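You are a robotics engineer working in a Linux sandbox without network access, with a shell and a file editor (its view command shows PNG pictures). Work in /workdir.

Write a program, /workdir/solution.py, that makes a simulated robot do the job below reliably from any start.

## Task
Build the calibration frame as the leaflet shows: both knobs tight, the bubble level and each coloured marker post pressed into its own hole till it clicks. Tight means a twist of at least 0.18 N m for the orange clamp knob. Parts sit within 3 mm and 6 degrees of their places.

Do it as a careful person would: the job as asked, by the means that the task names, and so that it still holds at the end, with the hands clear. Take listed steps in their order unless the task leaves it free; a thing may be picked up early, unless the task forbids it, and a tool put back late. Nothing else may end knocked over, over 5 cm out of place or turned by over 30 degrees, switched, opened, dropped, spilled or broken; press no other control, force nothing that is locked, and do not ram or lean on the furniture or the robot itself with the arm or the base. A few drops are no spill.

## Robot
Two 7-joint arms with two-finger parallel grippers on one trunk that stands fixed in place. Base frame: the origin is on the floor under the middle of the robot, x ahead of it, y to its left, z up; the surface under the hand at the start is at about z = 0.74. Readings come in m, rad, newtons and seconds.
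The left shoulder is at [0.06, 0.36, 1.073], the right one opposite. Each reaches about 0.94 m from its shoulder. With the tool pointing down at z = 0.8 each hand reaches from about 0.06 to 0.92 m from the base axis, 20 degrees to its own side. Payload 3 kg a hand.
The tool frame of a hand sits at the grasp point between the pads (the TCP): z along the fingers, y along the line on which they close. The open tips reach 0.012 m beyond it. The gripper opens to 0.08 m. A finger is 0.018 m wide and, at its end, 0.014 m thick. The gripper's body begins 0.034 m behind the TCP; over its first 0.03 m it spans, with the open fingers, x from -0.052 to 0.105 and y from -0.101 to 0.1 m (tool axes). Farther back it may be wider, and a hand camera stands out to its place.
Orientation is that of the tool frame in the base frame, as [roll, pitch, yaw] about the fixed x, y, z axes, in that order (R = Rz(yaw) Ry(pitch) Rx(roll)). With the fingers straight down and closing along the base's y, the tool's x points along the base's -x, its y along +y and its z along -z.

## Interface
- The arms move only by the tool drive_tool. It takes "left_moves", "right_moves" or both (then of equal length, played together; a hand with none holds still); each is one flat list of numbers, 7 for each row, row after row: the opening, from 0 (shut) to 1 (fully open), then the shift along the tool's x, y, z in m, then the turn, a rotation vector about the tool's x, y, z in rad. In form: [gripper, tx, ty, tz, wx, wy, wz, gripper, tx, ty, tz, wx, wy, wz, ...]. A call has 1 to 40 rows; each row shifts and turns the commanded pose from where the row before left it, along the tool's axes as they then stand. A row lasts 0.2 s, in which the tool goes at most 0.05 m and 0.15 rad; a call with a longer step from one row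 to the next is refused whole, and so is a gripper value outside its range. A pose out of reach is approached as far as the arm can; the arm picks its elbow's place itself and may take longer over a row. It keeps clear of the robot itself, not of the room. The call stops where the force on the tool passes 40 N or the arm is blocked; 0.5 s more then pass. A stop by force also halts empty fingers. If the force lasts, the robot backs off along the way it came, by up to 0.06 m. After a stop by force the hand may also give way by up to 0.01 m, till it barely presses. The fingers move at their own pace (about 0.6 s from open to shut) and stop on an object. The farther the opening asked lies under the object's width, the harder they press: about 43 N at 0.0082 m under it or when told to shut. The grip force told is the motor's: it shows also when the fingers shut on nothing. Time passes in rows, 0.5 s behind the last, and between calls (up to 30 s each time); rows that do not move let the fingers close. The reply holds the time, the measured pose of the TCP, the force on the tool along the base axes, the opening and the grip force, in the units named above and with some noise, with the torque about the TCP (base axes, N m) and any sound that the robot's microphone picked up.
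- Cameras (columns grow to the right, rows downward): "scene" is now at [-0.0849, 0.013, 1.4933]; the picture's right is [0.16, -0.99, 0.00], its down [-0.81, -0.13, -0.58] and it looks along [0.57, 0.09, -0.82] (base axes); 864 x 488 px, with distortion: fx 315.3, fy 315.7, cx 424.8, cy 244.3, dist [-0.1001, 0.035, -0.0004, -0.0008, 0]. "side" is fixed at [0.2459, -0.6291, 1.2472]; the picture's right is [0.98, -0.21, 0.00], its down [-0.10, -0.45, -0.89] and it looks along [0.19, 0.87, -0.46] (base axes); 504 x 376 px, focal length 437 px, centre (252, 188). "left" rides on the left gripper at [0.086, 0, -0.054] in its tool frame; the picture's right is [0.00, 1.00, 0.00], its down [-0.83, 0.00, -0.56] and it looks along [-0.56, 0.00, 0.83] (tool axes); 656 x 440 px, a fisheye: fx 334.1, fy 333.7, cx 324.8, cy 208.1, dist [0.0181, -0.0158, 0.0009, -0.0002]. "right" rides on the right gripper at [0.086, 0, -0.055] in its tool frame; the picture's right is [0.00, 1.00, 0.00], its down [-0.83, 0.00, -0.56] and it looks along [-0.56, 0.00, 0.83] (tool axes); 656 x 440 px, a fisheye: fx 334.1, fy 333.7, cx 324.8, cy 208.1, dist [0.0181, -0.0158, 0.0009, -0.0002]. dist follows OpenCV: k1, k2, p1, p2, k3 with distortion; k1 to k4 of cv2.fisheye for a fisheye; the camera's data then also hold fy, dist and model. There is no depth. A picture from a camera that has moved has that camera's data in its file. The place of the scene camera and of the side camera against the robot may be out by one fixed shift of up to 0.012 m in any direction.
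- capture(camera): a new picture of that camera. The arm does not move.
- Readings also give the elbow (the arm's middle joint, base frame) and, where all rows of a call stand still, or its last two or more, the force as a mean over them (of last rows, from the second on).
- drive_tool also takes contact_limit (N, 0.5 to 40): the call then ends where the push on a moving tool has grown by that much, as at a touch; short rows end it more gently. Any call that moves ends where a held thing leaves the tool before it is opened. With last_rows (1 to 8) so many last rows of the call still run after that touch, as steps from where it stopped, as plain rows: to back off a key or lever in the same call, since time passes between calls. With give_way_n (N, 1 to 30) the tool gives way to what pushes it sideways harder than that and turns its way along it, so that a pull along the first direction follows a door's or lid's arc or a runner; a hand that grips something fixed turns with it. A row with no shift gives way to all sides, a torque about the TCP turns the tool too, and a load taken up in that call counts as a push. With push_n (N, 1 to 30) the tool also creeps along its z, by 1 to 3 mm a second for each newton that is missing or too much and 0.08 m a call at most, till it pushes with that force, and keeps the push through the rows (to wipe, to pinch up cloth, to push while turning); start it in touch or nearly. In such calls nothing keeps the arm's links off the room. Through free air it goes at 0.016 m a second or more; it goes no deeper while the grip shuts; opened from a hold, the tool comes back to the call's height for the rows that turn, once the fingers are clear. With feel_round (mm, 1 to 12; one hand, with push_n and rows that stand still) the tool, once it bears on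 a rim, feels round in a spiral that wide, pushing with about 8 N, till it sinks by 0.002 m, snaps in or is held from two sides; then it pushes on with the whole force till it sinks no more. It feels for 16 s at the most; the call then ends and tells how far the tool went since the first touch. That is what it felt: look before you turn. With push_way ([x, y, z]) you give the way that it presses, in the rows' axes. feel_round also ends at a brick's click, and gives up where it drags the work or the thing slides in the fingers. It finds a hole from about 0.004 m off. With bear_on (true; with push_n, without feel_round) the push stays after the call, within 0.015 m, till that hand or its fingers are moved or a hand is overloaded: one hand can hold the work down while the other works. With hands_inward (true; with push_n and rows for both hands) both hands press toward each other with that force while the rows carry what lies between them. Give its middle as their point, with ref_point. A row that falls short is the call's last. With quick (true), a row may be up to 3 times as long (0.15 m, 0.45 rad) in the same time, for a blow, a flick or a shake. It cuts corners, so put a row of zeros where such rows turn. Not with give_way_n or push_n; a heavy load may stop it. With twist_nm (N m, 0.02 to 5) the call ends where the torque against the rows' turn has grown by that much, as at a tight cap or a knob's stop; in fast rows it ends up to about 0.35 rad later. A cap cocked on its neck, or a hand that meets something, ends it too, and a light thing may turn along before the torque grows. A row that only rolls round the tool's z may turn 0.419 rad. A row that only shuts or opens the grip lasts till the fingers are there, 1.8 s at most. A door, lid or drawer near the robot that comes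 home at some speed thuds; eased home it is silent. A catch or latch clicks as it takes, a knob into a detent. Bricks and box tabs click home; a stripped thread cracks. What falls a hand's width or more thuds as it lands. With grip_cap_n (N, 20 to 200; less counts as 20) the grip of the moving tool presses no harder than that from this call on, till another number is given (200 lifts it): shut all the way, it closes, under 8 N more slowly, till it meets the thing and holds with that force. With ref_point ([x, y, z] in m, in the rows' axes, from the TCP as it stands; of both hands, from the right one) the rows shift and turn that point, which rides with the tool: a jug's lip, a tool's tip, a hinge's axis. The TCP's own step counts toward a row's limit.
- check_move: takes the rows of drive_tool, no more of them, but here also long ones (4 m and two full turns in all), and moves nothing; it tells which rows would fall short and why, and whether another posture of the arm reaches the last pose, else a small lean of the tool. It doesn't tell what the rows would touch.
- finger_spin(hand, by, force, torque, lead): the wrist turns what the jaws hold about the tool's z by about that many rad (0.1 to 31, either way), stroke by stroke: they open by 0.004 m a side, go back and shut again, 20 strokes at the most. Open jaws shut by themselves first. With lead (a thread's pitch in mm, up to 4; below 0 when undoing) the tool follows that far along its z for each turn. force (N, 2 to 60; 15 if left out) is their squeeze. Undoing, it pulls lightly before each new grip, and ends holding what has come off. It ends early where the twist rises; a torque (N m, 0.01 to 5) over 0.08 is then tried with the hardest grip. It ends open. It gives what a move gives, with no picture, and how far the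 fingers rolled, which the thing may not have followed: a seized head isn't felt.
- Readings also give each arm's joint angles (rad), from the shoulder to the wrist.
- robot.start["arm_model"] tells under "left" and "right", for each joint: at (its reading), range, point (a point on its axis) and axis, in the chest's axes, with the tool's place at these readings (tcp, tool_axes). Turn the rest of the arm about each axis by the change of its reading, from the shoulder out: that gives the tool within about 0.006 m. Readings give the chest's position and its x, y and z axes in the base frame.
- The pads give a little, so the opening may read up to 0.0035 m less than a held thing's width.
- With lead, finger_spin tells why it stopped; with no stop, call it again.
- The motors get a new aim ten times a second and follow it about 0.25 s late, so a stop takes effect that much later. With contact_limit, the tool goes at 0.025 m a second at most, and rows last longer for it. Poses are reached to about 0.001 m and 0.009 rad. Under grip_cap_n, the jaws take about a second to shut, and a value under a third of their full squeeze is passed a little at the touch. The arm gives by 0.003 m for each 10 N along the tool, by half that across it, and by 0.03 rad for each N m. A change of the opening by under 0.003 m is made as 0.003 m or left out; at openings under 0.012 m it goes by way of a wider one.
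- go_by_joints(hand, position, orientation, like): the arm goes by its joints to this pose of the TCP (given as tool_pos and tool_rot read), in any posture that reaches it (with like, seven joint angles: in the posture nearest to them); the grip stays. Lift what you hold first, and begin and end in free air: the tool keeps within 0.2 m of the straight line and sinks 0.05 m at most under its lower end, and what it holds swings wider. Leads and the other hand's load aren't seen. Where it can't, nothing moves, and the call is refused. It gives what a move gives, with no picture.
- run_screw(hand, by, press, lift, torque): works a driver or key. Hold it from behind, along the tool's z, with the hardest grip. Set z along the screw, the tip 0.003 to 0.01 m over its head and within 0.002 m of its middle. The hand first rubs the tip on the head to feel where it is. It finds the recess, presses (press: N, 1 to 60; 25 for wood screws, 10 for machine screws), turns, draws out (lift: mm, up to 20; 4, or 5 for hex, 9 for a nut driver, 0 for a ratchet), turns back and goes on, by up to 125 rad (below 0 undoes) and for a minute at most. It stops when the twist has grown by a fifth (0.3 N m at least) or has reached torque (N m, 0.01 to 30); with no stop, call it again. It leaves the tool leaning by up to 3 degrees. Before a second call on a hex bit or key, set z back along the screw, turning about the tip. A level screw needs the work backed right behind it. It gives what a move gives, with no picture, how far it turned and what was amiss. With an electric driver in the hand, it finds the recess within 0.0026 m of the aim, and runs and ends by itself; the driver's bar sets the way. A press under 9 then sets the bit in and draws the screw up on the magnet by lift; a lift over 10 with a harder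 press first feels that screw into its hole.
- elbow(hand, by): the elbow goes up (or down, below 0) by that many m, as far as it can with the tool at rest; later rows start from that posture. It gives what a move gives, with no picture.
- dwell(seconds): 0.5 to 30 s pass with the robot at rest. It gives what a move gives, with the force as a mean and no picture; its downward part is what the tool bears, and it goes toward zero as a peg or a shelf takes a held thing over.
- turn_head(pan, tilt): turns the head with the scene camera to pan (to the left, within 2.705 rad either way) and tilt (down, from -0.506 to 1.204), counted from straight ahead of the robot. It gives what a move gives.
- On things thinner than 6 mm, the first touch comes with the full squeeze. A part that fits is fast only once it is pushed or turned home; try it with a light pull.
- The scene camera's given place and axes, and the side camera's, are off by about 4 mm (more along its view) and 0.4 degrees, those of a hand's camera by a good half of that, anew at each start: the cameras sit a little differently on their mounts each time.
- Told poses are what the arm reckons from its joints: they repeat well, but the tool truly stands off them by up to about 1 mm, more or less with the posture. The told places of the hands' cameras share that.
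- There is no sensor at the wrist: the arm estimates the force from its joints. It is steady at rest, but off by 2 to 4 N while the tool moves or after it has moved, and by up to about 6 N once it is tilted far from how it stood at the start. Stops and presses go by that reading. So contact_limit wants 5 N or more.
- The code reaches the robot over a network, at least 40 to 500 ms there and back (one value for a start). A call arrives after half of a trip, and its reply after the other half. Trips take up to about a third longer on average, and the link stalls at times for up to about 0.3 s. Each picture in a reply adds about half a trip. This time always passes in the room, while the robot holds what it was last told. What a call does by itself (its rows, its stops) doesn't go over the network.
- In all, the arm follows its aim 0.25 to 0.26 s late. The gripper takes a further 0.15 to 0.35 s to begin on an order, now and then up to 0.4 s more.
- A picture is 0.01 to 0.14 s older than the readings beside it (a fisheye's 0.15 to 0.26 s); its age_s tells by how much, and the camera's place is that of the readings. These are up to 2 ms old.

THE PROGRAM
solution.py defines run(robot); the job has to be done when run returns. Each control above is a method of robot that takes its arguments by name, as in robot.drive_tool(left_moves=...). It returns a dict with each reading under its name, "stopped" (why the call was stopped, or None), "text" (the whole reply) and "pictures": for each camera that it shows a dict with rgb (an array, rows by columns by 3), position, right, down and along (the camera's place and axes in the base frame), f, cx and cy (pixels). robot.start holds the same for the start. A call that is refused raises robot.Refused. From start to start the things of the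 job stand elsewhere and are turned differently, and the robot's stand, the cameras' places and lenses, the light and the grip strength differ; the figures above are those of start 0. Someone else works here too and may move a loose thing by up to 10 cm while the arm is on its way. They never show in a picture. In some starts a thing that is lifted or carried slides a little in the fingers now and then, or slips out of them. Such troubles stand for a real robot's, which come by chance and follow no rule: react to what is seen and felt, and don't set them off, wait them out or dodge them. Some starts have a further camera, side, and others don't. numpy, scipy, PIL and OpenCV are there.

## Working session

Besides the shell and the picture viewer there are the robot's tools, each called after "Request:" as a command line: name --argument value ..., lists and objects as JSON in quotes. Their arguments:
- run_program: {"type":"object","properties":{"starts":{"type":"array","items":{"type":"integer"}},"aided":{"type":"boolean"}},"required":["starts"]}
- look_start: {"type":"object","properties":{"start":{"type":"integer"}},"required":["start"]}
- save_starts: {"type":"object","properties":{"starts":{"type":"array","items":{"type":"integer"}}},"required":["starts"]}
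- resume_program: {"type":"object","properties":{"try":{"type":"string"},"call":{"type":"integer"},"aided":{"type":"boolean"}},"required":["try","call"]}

Start 0 reads:
time: 0.0
left_tool_pos: [0.5679, 0.246, 0.9969]
left_tool_rot: [3.141, 0.0, 3.141]
left_ft_force: [0.0, 0.0, 0.0]
left_ft_torque: [0.0, 0.0, 0.0]
left_opening: 0.0799
left_finger_force: 0.0
left_joint angles: [0.129, 0.009, 0.091, 2.26, 0.0, 0.871, 0.22]
left_elbow: [0.1442, 0.342, 1.3879]
right_tool_pos: [0.5366, -0.16, 1.0508]
right_tool_rot: [3.141, 0.0, 3.14]
right_ft_force: [0.0, 0.0, 0.0]
right_ft_torque: [0.0, 0.0, 0.0]
right_opening: 0.0799
right_finger_force: 0.1
right_joint angles: [0.312, -0.07, 0.084, 2.206, 0.007, 1.005, 0.394]
right_elbow: [0.115, -0.3351, 1.394]
chest position: [-0.0001, -0.0003, 1.0731]
chest axes: [[1.0, -0.0004, 0.0], [0.0004, 1.0, 0.0], [0.0, 0.0, 1.0]]
head pan, tilt: [0.162, 0.955]
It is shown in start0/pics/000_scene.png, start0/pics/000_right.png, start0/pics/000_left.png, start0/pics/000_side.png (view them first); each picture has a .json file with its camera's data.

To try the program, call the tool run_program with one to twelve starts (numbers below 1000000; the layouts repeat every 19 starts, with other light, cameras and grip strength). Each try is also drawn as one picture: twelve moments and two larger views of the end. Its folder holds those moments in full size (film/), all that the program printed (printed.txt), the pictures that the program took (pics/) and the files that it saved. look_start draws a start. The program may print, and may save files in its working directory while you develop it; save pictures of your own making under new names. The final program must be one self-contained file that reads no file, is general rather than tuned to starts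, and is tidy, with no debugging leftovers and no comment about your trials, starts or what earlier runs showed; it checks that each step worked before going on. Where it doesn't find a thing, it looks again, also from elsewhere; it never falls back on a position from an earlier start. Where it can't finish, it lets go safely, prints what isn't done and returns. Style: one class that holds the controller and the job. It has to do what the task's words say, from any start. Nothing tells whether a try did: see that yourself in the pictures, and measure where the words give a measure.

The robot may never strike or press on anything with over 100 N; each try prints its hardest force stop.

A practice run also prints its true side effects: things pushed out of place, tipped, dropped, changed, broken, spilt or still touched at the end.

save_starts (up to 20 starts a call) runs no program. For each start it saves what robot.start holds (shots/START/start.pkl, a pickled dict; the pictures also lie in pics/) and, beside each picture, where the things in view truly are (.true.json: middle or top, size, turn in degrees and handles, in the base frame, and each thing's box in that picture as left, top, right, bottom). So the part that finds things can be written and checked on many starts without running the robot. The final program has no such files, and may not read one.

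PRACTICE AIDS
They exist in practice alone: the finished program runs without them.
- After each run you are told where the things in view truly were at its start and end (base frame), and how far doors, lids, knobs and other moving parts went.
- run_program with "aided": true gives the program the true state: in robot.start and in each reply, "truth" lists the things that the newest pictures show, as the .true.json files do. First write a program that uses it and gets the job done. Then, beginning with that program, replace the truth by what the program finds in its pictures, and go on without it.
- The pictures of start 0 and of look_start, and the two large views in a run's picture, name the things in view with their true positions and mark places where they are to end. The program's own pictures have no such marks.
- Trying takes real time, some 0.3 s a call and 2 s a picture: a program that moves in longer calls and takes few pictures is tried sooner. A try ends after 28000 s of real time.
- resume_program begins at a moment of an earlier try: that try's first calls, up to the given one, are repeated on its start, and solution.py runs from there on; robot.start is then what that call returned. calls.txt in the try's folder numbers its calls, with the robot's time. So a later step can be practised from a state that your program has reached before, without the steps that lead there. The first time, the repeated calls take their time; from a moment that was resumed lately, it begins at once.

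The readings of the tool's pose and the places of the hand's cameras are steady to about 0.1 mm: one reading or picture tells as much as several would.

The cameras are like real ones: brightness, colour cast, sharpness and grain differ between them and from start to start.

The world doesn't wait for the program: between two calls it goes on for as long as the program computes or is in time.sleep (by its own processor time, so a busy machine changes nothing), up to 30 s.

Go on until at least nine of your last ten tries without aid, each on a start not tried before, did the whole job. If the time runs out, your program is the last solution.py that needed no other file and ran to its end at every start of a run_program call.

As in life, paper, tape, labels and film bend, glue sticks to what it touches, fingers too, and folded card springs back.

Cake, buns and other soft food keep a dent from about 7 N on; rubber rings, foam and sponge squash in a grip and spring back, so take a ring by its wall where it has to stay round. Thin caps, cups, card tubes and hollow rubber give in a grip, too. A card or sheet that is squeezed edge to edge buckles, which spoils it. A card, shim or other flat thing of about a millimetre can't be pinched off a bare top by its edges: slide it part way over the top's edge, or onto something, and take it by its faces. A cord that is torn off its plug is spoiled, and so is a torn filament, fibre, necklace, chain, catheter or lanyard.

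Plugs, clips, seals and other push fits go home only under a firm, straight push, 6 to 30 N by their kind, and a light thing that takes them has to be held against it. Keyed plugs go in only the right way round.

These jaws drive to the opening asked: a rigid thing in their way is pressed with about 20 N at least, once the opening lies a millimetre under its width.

```bash
cd /workdir; ls -laR . | head -50; cat start0/pics/*.json | head -150; nproc; free -g
```

```text
.:
total 16
drwxr-xr-x  4 agent agent 4096 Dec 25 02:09 .
drwxr-xr-x 22 root  root  4096 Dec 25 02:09 ..
drwxr-xr-x  2 agent agent 4096 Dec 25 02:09 pics
drwxr-xr-x  3 agent agent 4096 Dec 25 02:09 start0

./pics:
total 8
drwxr-xr-x 2 agent agent 4096 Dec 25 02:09 .
drwxr-xr-x 4 agent agent 4096 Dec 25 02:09 ..

./start0:
total 12
drwxr-xr-x 3 agent agent 4096 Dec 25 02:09 .
drwxr-xr-x 4 agent agent 4096 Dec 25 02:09 ..
drwxr-xr-x 2 agent agent 4096 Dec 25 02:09 pics

./start0/pics:
total 1472
drwxr-xr-x 2 agent agent   4096 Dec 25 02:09 .
drwxr-xr-x 3 agent agent   4096 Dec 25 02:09 ..
-rw-r--r-- 1 agent agent    270 Jan  1  1970 000_left.json
-rw-r--r-- 1 agent agent 363781 Jan  1  1970 000_left.png
-rw-r--r-- 1 agent agent    274 Jan  1  1970 000_right.json
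-rw-r--r-- 1 agent agent 336566 Jan  1  1970 000_right.png
-rw-r--r-- 1 agent agent    275 Jan  1  1970 000_scene.json
-rw-r--r-- 1 agent agent 498369 Jan  1  1970 000_scene.png
-rw-r--r-- 1 agent agent    199 Jan  1  1970 000_side.json
-rw-r--r-- 1 agent agent 276254 Jan  1  1970 000_side.png
{"position": [0.4829, 0.2456, 1.0519], "right": [0.0015, 1.0, 0.0011], "down": [0.826, -0.0019, 0.5636], "along": [0.5636, 0.0001, -0.826], "f": 334.1, "cx": 324.8, "cy": 208.1, "fy": 333.7, "dist": [0.0181, -0.0158, 0.0009, -0.0002], "model": "fisheye", "age_s": 0.195}{"position": [0.4519, -0.1597, 1.1047], "right": [0.0026, 1.0, 0.0014], "down": [0.8258, -0.0029, 0.5639], "along": [0.5639, -0.0003, -0.8258], "f": 334.1, "cx": 324.8, "cy": 208.1, "fy": 333.7, "dist": [0.0181, -0.0158, 0.0009, -0.0002], "model": "fisheye", "age_s": 0.189}{"position": [-0.0849, 0.013, 1.4933], "right": [0.1604, -0.987, 0.0], "down": [-0.8053, -0.1309, -0.5783], "along": [0.5708, 0.0928, -0.8158], "f": 315.3, "cx": 424.8, "cy": 244.3, "fy": 315.7, "dist": [-0.1001, 0.035, -0.0004, -0.0008, 0], "model": "radial", "age_s": 0.04}{"position": [0.2459, -0.6291, 1.2472], "right": [0.9774, -0.2114, 0.0], "down": [-0.0974, -0.4502, -0.8876], "along": [0.1876, 0.8676, -0.4606], "f": 436.7, "cx": 252.0, "cy": 188.0, "age_s": 0.079}2
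               total        used        free      shared  buff/cache   available
Mem:               3           0           3           0           0           3
Swap:              0           0           0
```

View /workdir/start0/pics/000_scene.png

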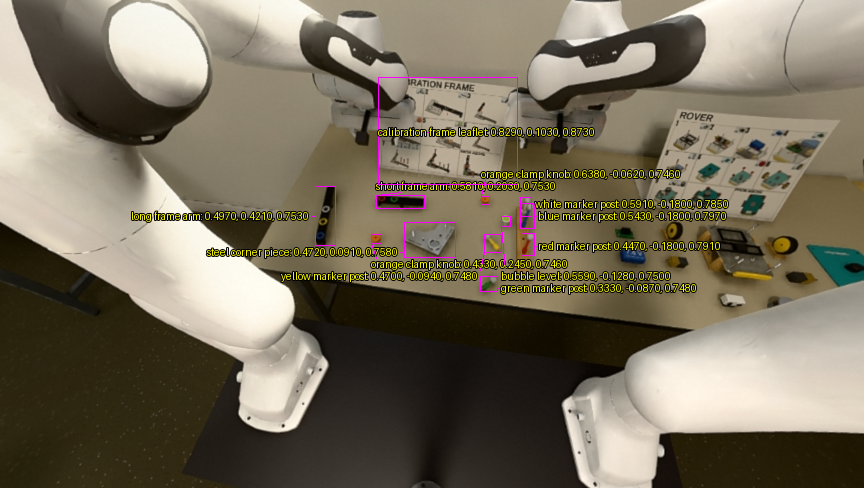

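View /workdir/start0/pics/000_right.png

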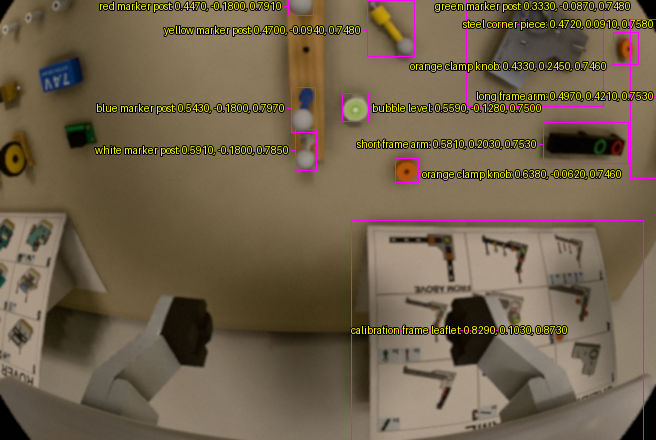

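View /workdir/start0/pics/000_left.png

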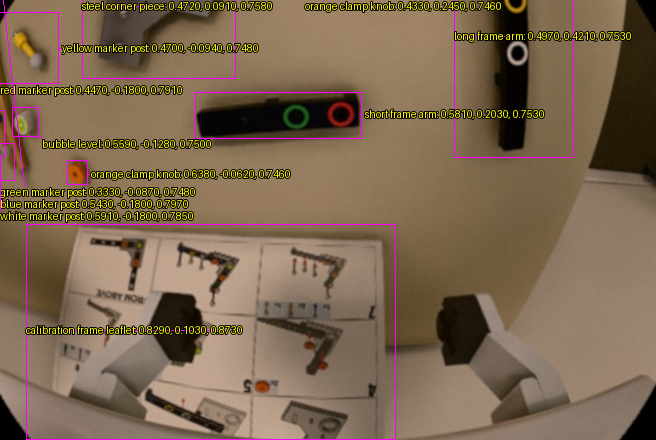

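View /workdir/start0/pics/000_side.png

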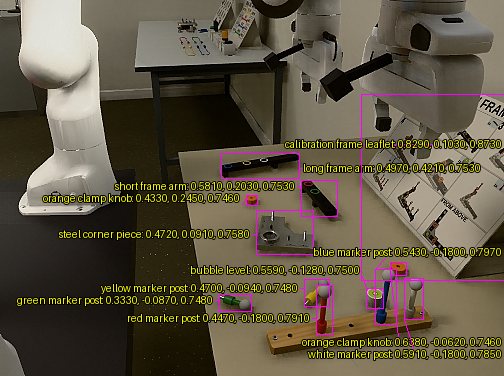

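Request:
save_starts --starts '[0,1,2,3,4,5,6,7,8,9,10,11,12,13,14,15,16,17,18]'

```text
shots/0: start.pkl, pics/000_scene.true.json, pics/000_right.true.json, pics/000_left.true.json, pics/000_side.true.json
shots/1: start.pkl, pics/000_scene.true.json, pics/000_right.true.json, pics/000_left.true.json, pics/000_side.true.json
shots/2: start.pkl, pics/000_scene.true.json, pics/000_right.true.json, pics/000_left.true.json, pics/000_side.true.json
shots/3: start.pkl, pics/000_scene.true.json, pics/000_right.true.json, pics/000_left.true.json, pics/000_side.true.json
shots/4: start.pkl, pics/000_scene.true.json, pics/000_right.true.json, pics/000_left.true.json, pics/000_side.true.json
shots/5: start.pkl, pics/000_scene.true.json, pics/000_right.true.json, pics/000_left.true.json, pics/000_side.true.json
shots/6: start.pkl, pics/000_scene.true.json, pics/000_right.true.json, pics/000_left.true.json, pics/000_side.true.json
shots/7: start.pkl, pics/000_scene.true.json, pics/000_right.true.json, pics/000_left.true.json, pics/000_side.true.json
shots/8: start.pkl, pics/000_scene.true.json, pics/000_right.true.json, pics/000_left.true.json, pics/000_side.true.json
shots/9: start.pkl, pics/000_scene.true.json, pics/000_right.true.json, pics/000_left.true.json, pics/000_side.true.json
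shots/10: start.pkl, pics/000_scene.true.json, pics/000_right.true.json, pics/000_left.true.json, pics/000_side.true.json
shots/11: start.pkl, pics/000_scene.true.json, pics/000_right.true.json, pics/000_left.true.json, pics/000_side.true.json
shots/12: start.pkl, pics/000_scene.true.json, pics/000_right.true.json, pics/000_left.true.json, pics/000_side.true.json
shots/13: start.pkl, pics/000_scene.true.json, pics/000_right.true.json, pics/000_left.true.json, pics/000_side.true.json
shots/14: start.pkl, pics/000_scene.true.json, pics/000_right.true.json, pics/000_left.true.json, pics/000_side.true.json
shots/15: start.pkl, pics/000_scene.true.json, pics/000_right.true.json, pics/000_left.true.json, pics/000_side.true.json
shots/16: start.pkl, pics/000_scene.true.json, pics/000_right.true.json, pics/000_left.true.json, pics/000_side.true.json
shots/17: start.pkl, pics/000_scene.true.json, pics/000_right.true.json, pics/000_left.true.json, pics/000_side.true.json
shots/18: start.pkl, pics/000_scene.true.json, pics/000_right.true.json, pics/000_left.true.json, pics/000_side.true.json
```

```bash
cd /workdir; ls shots/0 shots/0/pics; cat shots/0/pics/000_scene.true.json; python3 -c "
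import pickle,pprint
d=pickle.load(open('shots/0/start.pkl','rb'))
for k,v in d.items():
    if k=='pictures':
        for c,p in v.items(): print(c,{a:(b.shape if a=='rgb' else b) for a,b in p.items()})
    else: print(k,v)
"; python3 -V; python3 -c "import cv2,scipy,numpy;print(cv2.__version__,scipy.__version__,numpy.__version__)"; pip list 2>/dev/null
```

```text
shots/0:
pics
start.pkl

shots/0/pics:
000_left.json
000_left.png
000_left.true.json
000_right.json
000_right.png
000_right.true.json
000_scene.json
000_scene.png
000_scene.true.json
000_side.json
000_side.png
000_side.true.json
{"time_s": 0.0, "things": [{"name": "steel corner piece", "centre": [0.472, 0.091, 0.758], "size": [0.111, 0.111, 0.037], "yaw": -19.0, "tilt": 0, "foot_top_z": [0.74, 0.777], "box": [404, 222, 455, 257]}, {"name": "long frame arm", "centre": [0.497, 0.421, 0.753], "size": [0.221, 0.026, 0.026], "yaw": -169.0, "tilt": 0, "foot_top_z": [0.74, 0.766], "box": [315, 186, 335, 245]}, {"name": "short frame arm", "centre": [0.581, 0.203, 0.753], "size": [0.151, 0.026, 0.026], "yaw": 93.0, "tilt": 0, "foot_top_z": [0.74, 0.766], "box": [376, 195, 424, 208]}, {"name": "orange clamp knob", "centre": [0.638, -0.062, 0.746], "size": [0.028, 0.028, 0.013], "yaw": -18.0, "tilt": 0, "foot_top_z": [0.74, 0.753], "box": [481, 196, 489, 204]}, {"name": "orange clamp knob", "centre": [0.433, 0.245, 0.746], "size": [0.028, 0.028, 0.013], "yaw": 123.0, "tilt": 0, "foot_top_z": [0.74, 0.753], "box": [371, 234, 381, 243]}, {"name": "bubble level", "centre": [0.559, -0.128, 0.75], "size": [0.026, 0.026, 0.02], "yaw": 56.0, "tilt": 0, "foot_top_z": [0.74, 0.76], "box": [501, 216, 510, 226]}, {"name": "yellow marker post", "centre": [0.47, -0.094, 0.748], "size": [0.019, 0.019, 0.07], "yaw": -140.0, "tilt": 88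, "foot_top_z": [0.738, 0.759], "box": [484, 234, 501, 252]}, {"name": "red marker post", "centre": [0.447, -0.18, 0.791], "size": [0.019, 0.019, 0.093], "yaw": 180.0, "tilt": 0, "foot_top_z": [0.744, 0.837], "box": [521, 233, 534, 255]}, {"name": "green marker post", "centre": [0.333, -0.087, 0.748], "size": [0.019, 0.019, 0.058], "yaw": 146.0, "tilt": 87, "foot_top_z": [0.737, 0.76], "box": [480, 276, 497, 291]}, {"name": "blue marker post", "centre": [0.543, -0.18, 0.797], "size": [0.019, 0.019, 0.106], "yaw": 180.0, "tilt": 0, "foot_top_z": [0.744, 0.849], "box": [520, 203, 534, 228]}, {"name": "white marker post", "centre": [0.591, -0.18, 0.785], "size": [0.019, 0.019, 0.081], "yaw": 180.0, "tilt": 0, "foot_top_z": [0.744, 0.825], "box": [520, 197, 531, 216]}, {"name": "calibration frame leaflet", "centre": [0.829, 0.103, 0.873], "size": [0.42, 0.193, 0.265], "yaw": -92.0, "tilt": 0, "foot_top_z": [0.74, 1.005], "box": [378, 77, 517, 184]}]}stopped None
text time: 0.0
left_tool_pos: [0.5679, 0.246, 0.9969]
left_tool_rot: [3.141, 0.0, 3.141]
left_ft_force: [0.0, 0.0, 0.0]
left_ft_torque: [0.0, 0.0, 0.0]
left_opening: 0.0799
left_finger_force: 0.0
left_joint angles: [0.129, 0.009, 0.091, 2.26, 0.0, 0.871, 0.22]
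left_elbow: [0.1442, 0.342, 1.3879]
right_tool_pos: [0.5366, -0.16, 1.0508]
right_tool_rot: [3.141, 0.0, 3.14]
right_ft_force: [0.0, 0.0, 0.0]
right_ft_torque: [0.0, 0.0, 0.0]
right_opening: 0.0799
right_finger_force: 0.1
right_joint angles: [0.312, -0.07, 0.084, 2.206, 0.007, 1.005, 0.394]
right_elbow: [0.115, -0.3351, 1.394]
chest position: [-0.0001, -0.0003, 1.0731]
chest axes: [[1.0, -0.0004, 0.0], [0.0004, 1.0, 0.0], [0.0, 0.0, 1.0]]
head pan, tilt: [0.162, 0.955]
time 0.0
left_tool_pos [0.5679, 0.246, 0.9969]
left_tool_rot [3.141, 0.0, 3.141]
left_ft_force [0.0, 0.0, 0.0]
left_ft_torque [0.0, 0.0, 0.0]
left_opening 0.0799
left_finger_force 0.0
left_joint angles [0.129, 0.009, 0.091, 2.26, 0.0, 0.871, 0.22]
left_elbow [0.1442, 0.342, 1.3879]
right_tool_pos [0.5366, -0.16, 1.0508]
right_tool_rot [3.141, 0.0, 3.14]
right_ft_force [0.0, 0.0, 0.0]
right_ft_torque [0.0, 0.0, 0.0]
right_opening 0.0799
right_finger_force 0.1
right_joint angles [0.312, -0.07, 0.084, 2.206, 0.007, 1.005, 0.394]
right_elbow [0.115, -0.3351, 1.394]
chest position [-0.0001, -0.0003, 1.0731]
chest axes [[1.0, -0.0004, 0.0], [0.0004, 1.0, 0.0], [0.0, 0.0, 1.0]]
head pan, tilt [0.162, 0.955]
scene {'position': array([-0.0849,  0.013 ,  1.4933]), 'right': array([ 0.1604, -0.987 ,  0.    ]), 'down': array([-0.8053, -0.1309, -0.5783]), 'along': array([ 0.5708,  0.0928, -0.8158]), 'f': 315.3, 'cx': 424.8, 'cy': 244.3, 'fy': 315.7, 'dist': array([-0.1001,  0.035 , -0.0004, -0.0008,  0.    ]), 'model': 'radial', 'age_s': 0.04, 'rgb': (488, 864, 3)}
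right {'position': array([ 0.4519, -0.1597,  1.1047]), 'right': array([0.0026, 1.    , 0.0014]), 'down': array([ 0.8258, -0.0029,  0.5639]), 'along': array([ 5.639e-01, -3.000e-04, -8.258e-01]), 'f': 334.1, 'cx': 324.8, 'cy': 208.1, 'fy': 333.7, 'dist': array([ 0.0181, -0.0158,  0.0009, -0.0002]), 'model': 'fisheye', 'age_s': 0.189, 'rgb': (440, 656, 3)}
left {'position': array([0.4829, 0.2456, 1.0519]), 'right': array([0.0015, 1.    , 0.0011]), 'down': array([ 0.826 , -0.0019,  0.5636]), 'along': array([ 5.636e-01,  1.000e-04, -8.260e-01]), 'f': 334.1, 'cx': 324.8, 'cy': 208.1, 'fy': 333.7, 'dist': array([ 0.0181, -0.0158,  0.0009, -0.0002]), 'model': 'fisheye', 'age_s': 0.195, 'rgb': (440, 656, 3)}
side {'position': array([ 0.2459, -0.6291,  1.2472]), 'right': array([ 0.9774, -0.2114,  0.    ]), 'down': array([-0.0974, -0.4502, -0.8876]), 'along': array([ 0.1876,  0.8676, -0.4606]), 'f': 436.7, 'cx': 252.0, 'cy': 188.0, 'age_s': 0.079, 'rgb': (376, 504, 3)}
arm_model {'left': {'at': [0.12968, 0.00942, 0.09058, 2.2609, -0.00087, 0.87109, 0.22078], 'range': [[-2.86234, 2.86234], [-1.72788, 1.72788], [-2.86234, 2.86234], [0.10472, 3.03687], [-2.86234, 2.86234], [-0.57596, 3.12414], [-3.64774, 2.07694]], 'point': [[0.06, 0.36, 0.0], [0.06, 0.36, 0.0], [0.063, 0.3596, 0.316], [0.1435, 0.3416, 0.3152], [0.482, 0.2657, 0.1311], [0.482, 0.2657, 0.1311], [0.5679, 0.2464, 0.0241]], 'axis': [[0.0, 0.0, -1.0], [0.1293, 0.9916, 0.0], [-0.0094, 0.0012, -1.0], [0.2184, 0.9759, -0.0009], [-0.7465, 0.1677, 0.6439], [0.219, 0.9757, -0.0002], [0.0, 0.0002, 1.0]], 'slides': [False, False, False, False, False, False, False], 'tcp': [0.5679, 0.2463, -0.0759], 'tool_axes': [[-1.0, 0.0001, 0.0], [0.0001, 1.0, -0.0002], [0.0, -0.0002, -1.0]]}, 'right': {'at': [0.31241, -0.06929, 0.0843, 2.20557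, 0.00716, 1.00479, 0.39357], 'range': [[-2.86234, 2.86234], [-1.72788, 1.72788], [-2.86234, 2.86234], [0.10472, 3.03687], [-2.86234, 2.86234], [-0.57596, 3.12414], [-3.64774, 2.07694]], 'point': [[0.06, -0.36, 0.0], [0.06, -0.36, 0.0], [0.0392, -0.3667, 0.3152], [0.1151, -0.3349, 0.3209], [0.4552, -0.1934, 0.1848], [0.4552, -0.1934, 0.1848], [0.5365, -0.1597, 0.0778]], 'axis': [[0.0, 0.0, 1.0], [-0.3073, 0.9516, 0.0], [-0.0659, -0.0213, 0.9976], [-0.3861, 0.9224, -0.0058], [0.78, 0.3231, -0.5359], [-0.3826, 0.9239, 0.0002], [0.0003, 0.0003, -1.0]], 'slides': [False, False, False, False, False, False, False], 'tcp': [0.5366, -0.1597, -0.0222], 'tool_axes': [[-1.0, 0.001, -0.0003], [0.0009, 1.0, 0.0003], [0.0003, 0.0003, -1.0]]}}
Python 3.13.15
4.12.0 1.16.1 2.3.5
```

```bash
cd /workdir; python3 -c "
import json,glob
for s in range(19):
    seen={}
    for c in ['scene','left','right','side']:
        try: t=json.load(open(f'shots/{s}/pics/000_{c}.true.json'))
        except Exception as e: print('no',c); continue
        for th in t['things']:
            seen[(th['name'],tuple(th['centre']))]=th
    print('--',s)
    for k,th in sorted(seen.items()): print('  ',th['name'],th['centre'],th['size'],th['yaw'],th['tilt'],th['foot_top_z'])
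" > truth.txt; head -80 truth.txt
python3 -c "
import cv2,numpy as np
ims=[cv2.imread(f'/workdir/shots/{s}/pics/000_scene.png') for s in range(19)]
print([i.shape for i in ims])
for k in range(5):
    a=ims[4*k:4*k+4]
    while len(a)<4:a.append(a[0]*0)
    cv2.imwrite(f'/workdir/pics/scenes{k}.png',np.vstack([np.hstack(a[:2]),np.hstack(a[2:])]))
"
```

```text
-- 0
   blue marker post [0.543, -0.18, 0.797] [0.019, 0.019, 0.106] 180.0 0 [0.744, 0.849]
   bubble level [0.559, -0.128, 0.75] [0.026, 0.026, 0.02] 56.0 0 [0.74, 0.76]
   calibration frame leaflet [0.829, 0.103, 0.873] [0.42, 0.193, 0.265] -92.0 0 [0.74, 1.005]
   green marker post [0.333, -0.087, 0.748] [0.019, 0.019, 0.058] 146.0 87 [0.737, 0.76]
   long frame arm [0.497, 0.421, 0.753] [0.221, 0.026, 0.026] -169.0 0 [0.74, 0.766]
   orange clamp knob [0.433, 0.245, 0.746] [0.028, 0.028, 0.013] 123.0 0 [0.74, 0.753]
   orange clamp knob [0.638, -0.062, 0.746] [0.028, 0.028, 0.013] -18.0 0 [0.74, 0.753]
   red marker post [0.447, -0.18, 0.791] [0.019, 0.019, 0.093] 180.0 0 [0.744, 0.837]
   short frame arm [0.581, 0.203, 0.753] [0.151, 0.026, 0.026] 93.0 0 [0.74, 0.766]
   steel corner piece [0.472, 0.091, 0.758] [0.111, 0.111, 0.037] -19.0 0 [0.74, 0.777]
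   white marker post [0.591, -0.18, 0.785] [0.019, 0.019, 0.081] 180.0 0 [0.744, 0.825]
   yellow marker post [0.47, -0.094, 0.748] [0.019, 0.019, 0.07] -140.0 88 [0.738, 0.759]
-- 1
   blue marker post [0.643, -0.28, 0.797] [0.019, 0.019, 0.106] 180.0 0 [0.744, 0.849]
   bubble level [0.729, 0.075, 0.75] [0.026, 0.026, 0.02] 179.0 0 [0.74, 0.76]
   green marker post [0.759, -0.218, 0.748] [0.019, 0.019, 0.058] 33.0 87 [0.737, 0.76]
   long frame arm [0.544, 0.311, 0.753] [0.221, 0.026, 0.026] -160.0 0 [0.74, 0.766]
   orange clamp knob [0.561, -0.159, 0.746] [0.028, 0.028, 0.013] 72.0 0 [0.74, 0.753]
   orange clamp knob [0.71, -0.141, 0.746] [0.028, 0.028, 0.013] 77.0 0 [0.74, 0.753]
   red marker post [0.547, -0.28, 0.791] [0.019, 0.019, 0.093] 180.0 0 [0.744, 0.837]
   short frame arm [0.724, 0.199, 0.753] [0.151, 0.026, 0.026] 72.0 0 [0.74, 0.766]
   steel corner piece [0.536, 0.118, 0.758] [0.111, 0.111, 0.037] 18.0 0 [0.74, 0.777]
   white marker post [0.691, -0.28, 0.785] [0.019, 0.019, 0.081] 180.0 0 [0.744, 0.825]
   yellow marker post [0.737, 0.006, 0.748] [0.019, 0.019, 0.07] 66.0 88 [0.738, 0.759]
-- 2
   battery pack [0.635, -0.6, 0.751] [0.064, 0.034, 0.022] -90.0 0 [0.74, 0.762]
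   blue marker post [0.693, -0.28, 0.797] [0.019, 0.019, 0.106] -180.0 0 [0.744, 0.849]
   bubble level [0.834, -0.157, 0.75] [0.026, 0.026, 0.02] 131.0 0 [0.74, 0.76]
   calibration frame leaflet [0.942, 0.106, 0.873] [0.42, 0.193, 0.265] -89.0 0 [0.74, 1.005]
   green marker post [0.573, -0.38, 0.748] [0.019, 0.019, 0.058] -121.0 87 [0.737, 0.76]
   long frame arm [0.672, 0.282, 0.753] [0.221, 0.026, 0.026] 60.0 0 [0.74, 0.766]
   motor board [0.725, -0.6, 0.749] [0.056, 0.033, 0.018] -90.0 0 [0.74, 0.758]
   orange clamp knob [0.524, 0.234, 0.746] [0.028, 0.028, 0.013] 82.0 0 [0.74, 0.753]
   orange clamp knob [0.786, 0.149, 0.746] [0.028, 0.028, 0.013] -162.0 0 [0.74, 0.753]
   red marker post [0.597, -0.28, 0.791] [0.019, 0.019, 0.093] 180.0 0 [0.744, 0.837]
   short frame arm [0.505, 0.021, 0.753] [0.151, 0.026, 0.026] 100.0 0 [0.74, 0.766]
   steel corner piece [0.632, 0.019, 0.758] [0.111, 0.111, 0.037] -174.0 0 [0.74, 0.777]
   white marker post [0.741, -0.28, 0.785] [0.019, 0.019, 0.081] -180.0 0 [0.744, 0.825]
   white spacer [0.545, -0.63, 0.753] [0.013, 0.013, 0.026] -90.0 0 [0.74, 0.766]
   white spacer [0.545, -0.575, 0.753] [0.013, 0.013, 0.026] -90.0 0 [0.74, 0.766]
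   yellow marker post [0.583, -0.136, 0.748] [0.019, 0.019, 0.07] 20.0 88 [0.738, 0.759]
-- 3
   blue marker post [0.743, -0.13, 0.797] [0.019, 0.019, 0.106] 180.0 0 [0.744, 0.849]
   bubble level [0.788, 0.053, 0.75] [0.026, 0.026, 0.02] -86.0 0 [0.74, 0.76]
   green marker post [0.546, 0.237, 0.748] [0.019, 0.019, 0.058] 132.0 87 [0.736, 0.761]
   long frame arm [0.769, 0.538, 0.753] [0.221, 0.026, 0.026] 156.0 0 [0.74, 0.766]
   orange clamp knob [0.619, 0.198, 0.746] [0.028, 0.028, 0.013] 14.0 0 [0.74, 0.753]
   orange clamp knob [0.659, 0.04, 0.746] [0.028, 0.028, 0.013] -3.0 0 [0.74, 0.753]
   red marker post [0.647, -0.13, 0.791] [0.019, 0.019, 0.093] 180.0 0 [0.744, 0.837]
   short frame arm [0.71, 0.359, 0.753] [0.151, 0.026, 0.026] -53.0 0 [0.74, 0.766]
   steel corner piece [0.752, 0.173, 0.758] [0.111, 0.111, 0.037] -118.0 0 [0.74, 0.777]
   white marker post [0.791, -0.13, 0.785] [0.019, 0.019, 0.081] 180.0 0 [0.744, 0.825]
   white spacer [0.595, -0.425, 0.753] [0.013, 0.013, 0.026] -90.0 0 [0.74, 0.766]
   yellow marker post [0.753, -0.093, 0.748] [0.019, 0.019, 0.07] 166.0 88 [0.738, 0.759]
-- 4
   blue marker post [0.693, -0.28, 0.797] [0.019, 0.019, 0.106] -180.0 0 [0.744, 0.849]
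   bubble level [0.757, 0.018, 0.75] [0.026, 0.026, 0.02] -179.0 0 [0.74, 0.76]
   green marker post [0.829, -0.323, 0.748] [0.019, 0.019, 0.058] -69.0 87 [0.737, 0.76]
   long frame arm [0.708, 0.277, 0.753] [0.221, 0.026, 0.026] -176.0 0 [0.74, 0.766]
   orange clamp knob [0.548, -0.211, 0.746] [0.028, 0.028, 0.013] 95.0 0 [0.74, 0.753]
   orange clamp knob [0.606, -0.096, 0.746] [0.028, 0.028, 0.013] -93.0 0 [0.74, 0.753]
   red marker post [0.597, -0.28, 0.791] [0.019, 0.019, 0.093] 180.0 0 [0.744, 0.837]
   short frame arm [0.638, 0.387, 0.753] [0.151, 0.026, 0.026] -149.0 0 [0.74, 0.766]
   steel corner piece [0.598, 0.088, 0.758] [0.111, 0.111, 0.037] -95.0 0 [0.74, 0.777]
   white marker post [0.741, -0.28, 0.785] [0.019, 0.019, 0.081] -180.0 0 [0.744, 0.825]
   white spacer [0.545, -0.575, 0.753] [0.013, 0.013, 0.026] -90.0 0 [0.74, 0.766]
   yellow marker post [0.694, -0.099, 0.748] [0.019, 0.019, 0.07] -33.0 88 [0.738, 0.759]
-- 5
   battery pack [0.535, -0.5, 0.751] [0.064, 0.034, 0.022] -90.0 0 [0.74, 0.762]
   blue marker post [0.593, -0.18, 0.797] [0.019, 0.019, 0.106] -180.0 0 [0.744, 0.849]
   bubble level [0.394, 0.069, 0.75] [0.026, 0.026, 0.02] 7.0 0 [0.74, 0.76]
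   calibration frame leaflet [0.855, 0.116, 0.873] [0.42, 0.193, 0.265] -96.0 0 [0.74, 1.005]
   green marker post [0.54, 0.063, 0.748] [0.019, 0.019, 0.058] -31.0 87 [0.737, 0.76]
   long frame arm [0.505, 0.391, 0.753] [0.221, 0.026, 0.026] 174.0 0 [0.74, 0.766]
   orange clamp knob [0.463, 0.039, 0.746] [0.028, 0.028, 0.013] -74.0 0 [0.74, 0.753]
   orange clamp knob [0.573, -0.12, 0.746] [0.028, 0.028, 0.013] -9.0 0 [0.74, 0.753]
   red marker post [0.497, -0.18, 0.791] [0.019, 0.019, 0.093] 180.0 0 [0.744, 0.837]
   short frame arm [0.615, 0.306, 0.753] [0.151, 0.026, 0.026] 163.0 0 [0.74, 0.766]
   steel corner piece [0.657, 0.186, 0.758] [0.111, 0.111, 0.037] -172.0 0 [0.74, 0.777]
[(488, 864, 3), (488, 864, 3), (488, 864, 3), (488, 864, 3), (488, 864, 3), (488, 864, 3), (488, 864, 3), (488, 864, 3), (488, 864, 3), (488, 864, 3), (488, 864, 3), (488, 864, 3), (488, 864, 3), (488, 864, 3), (488, 864, 3), (488, 864, 3), (488, 864, 3), (488, 864, 3), (488, 864, 3)]
```

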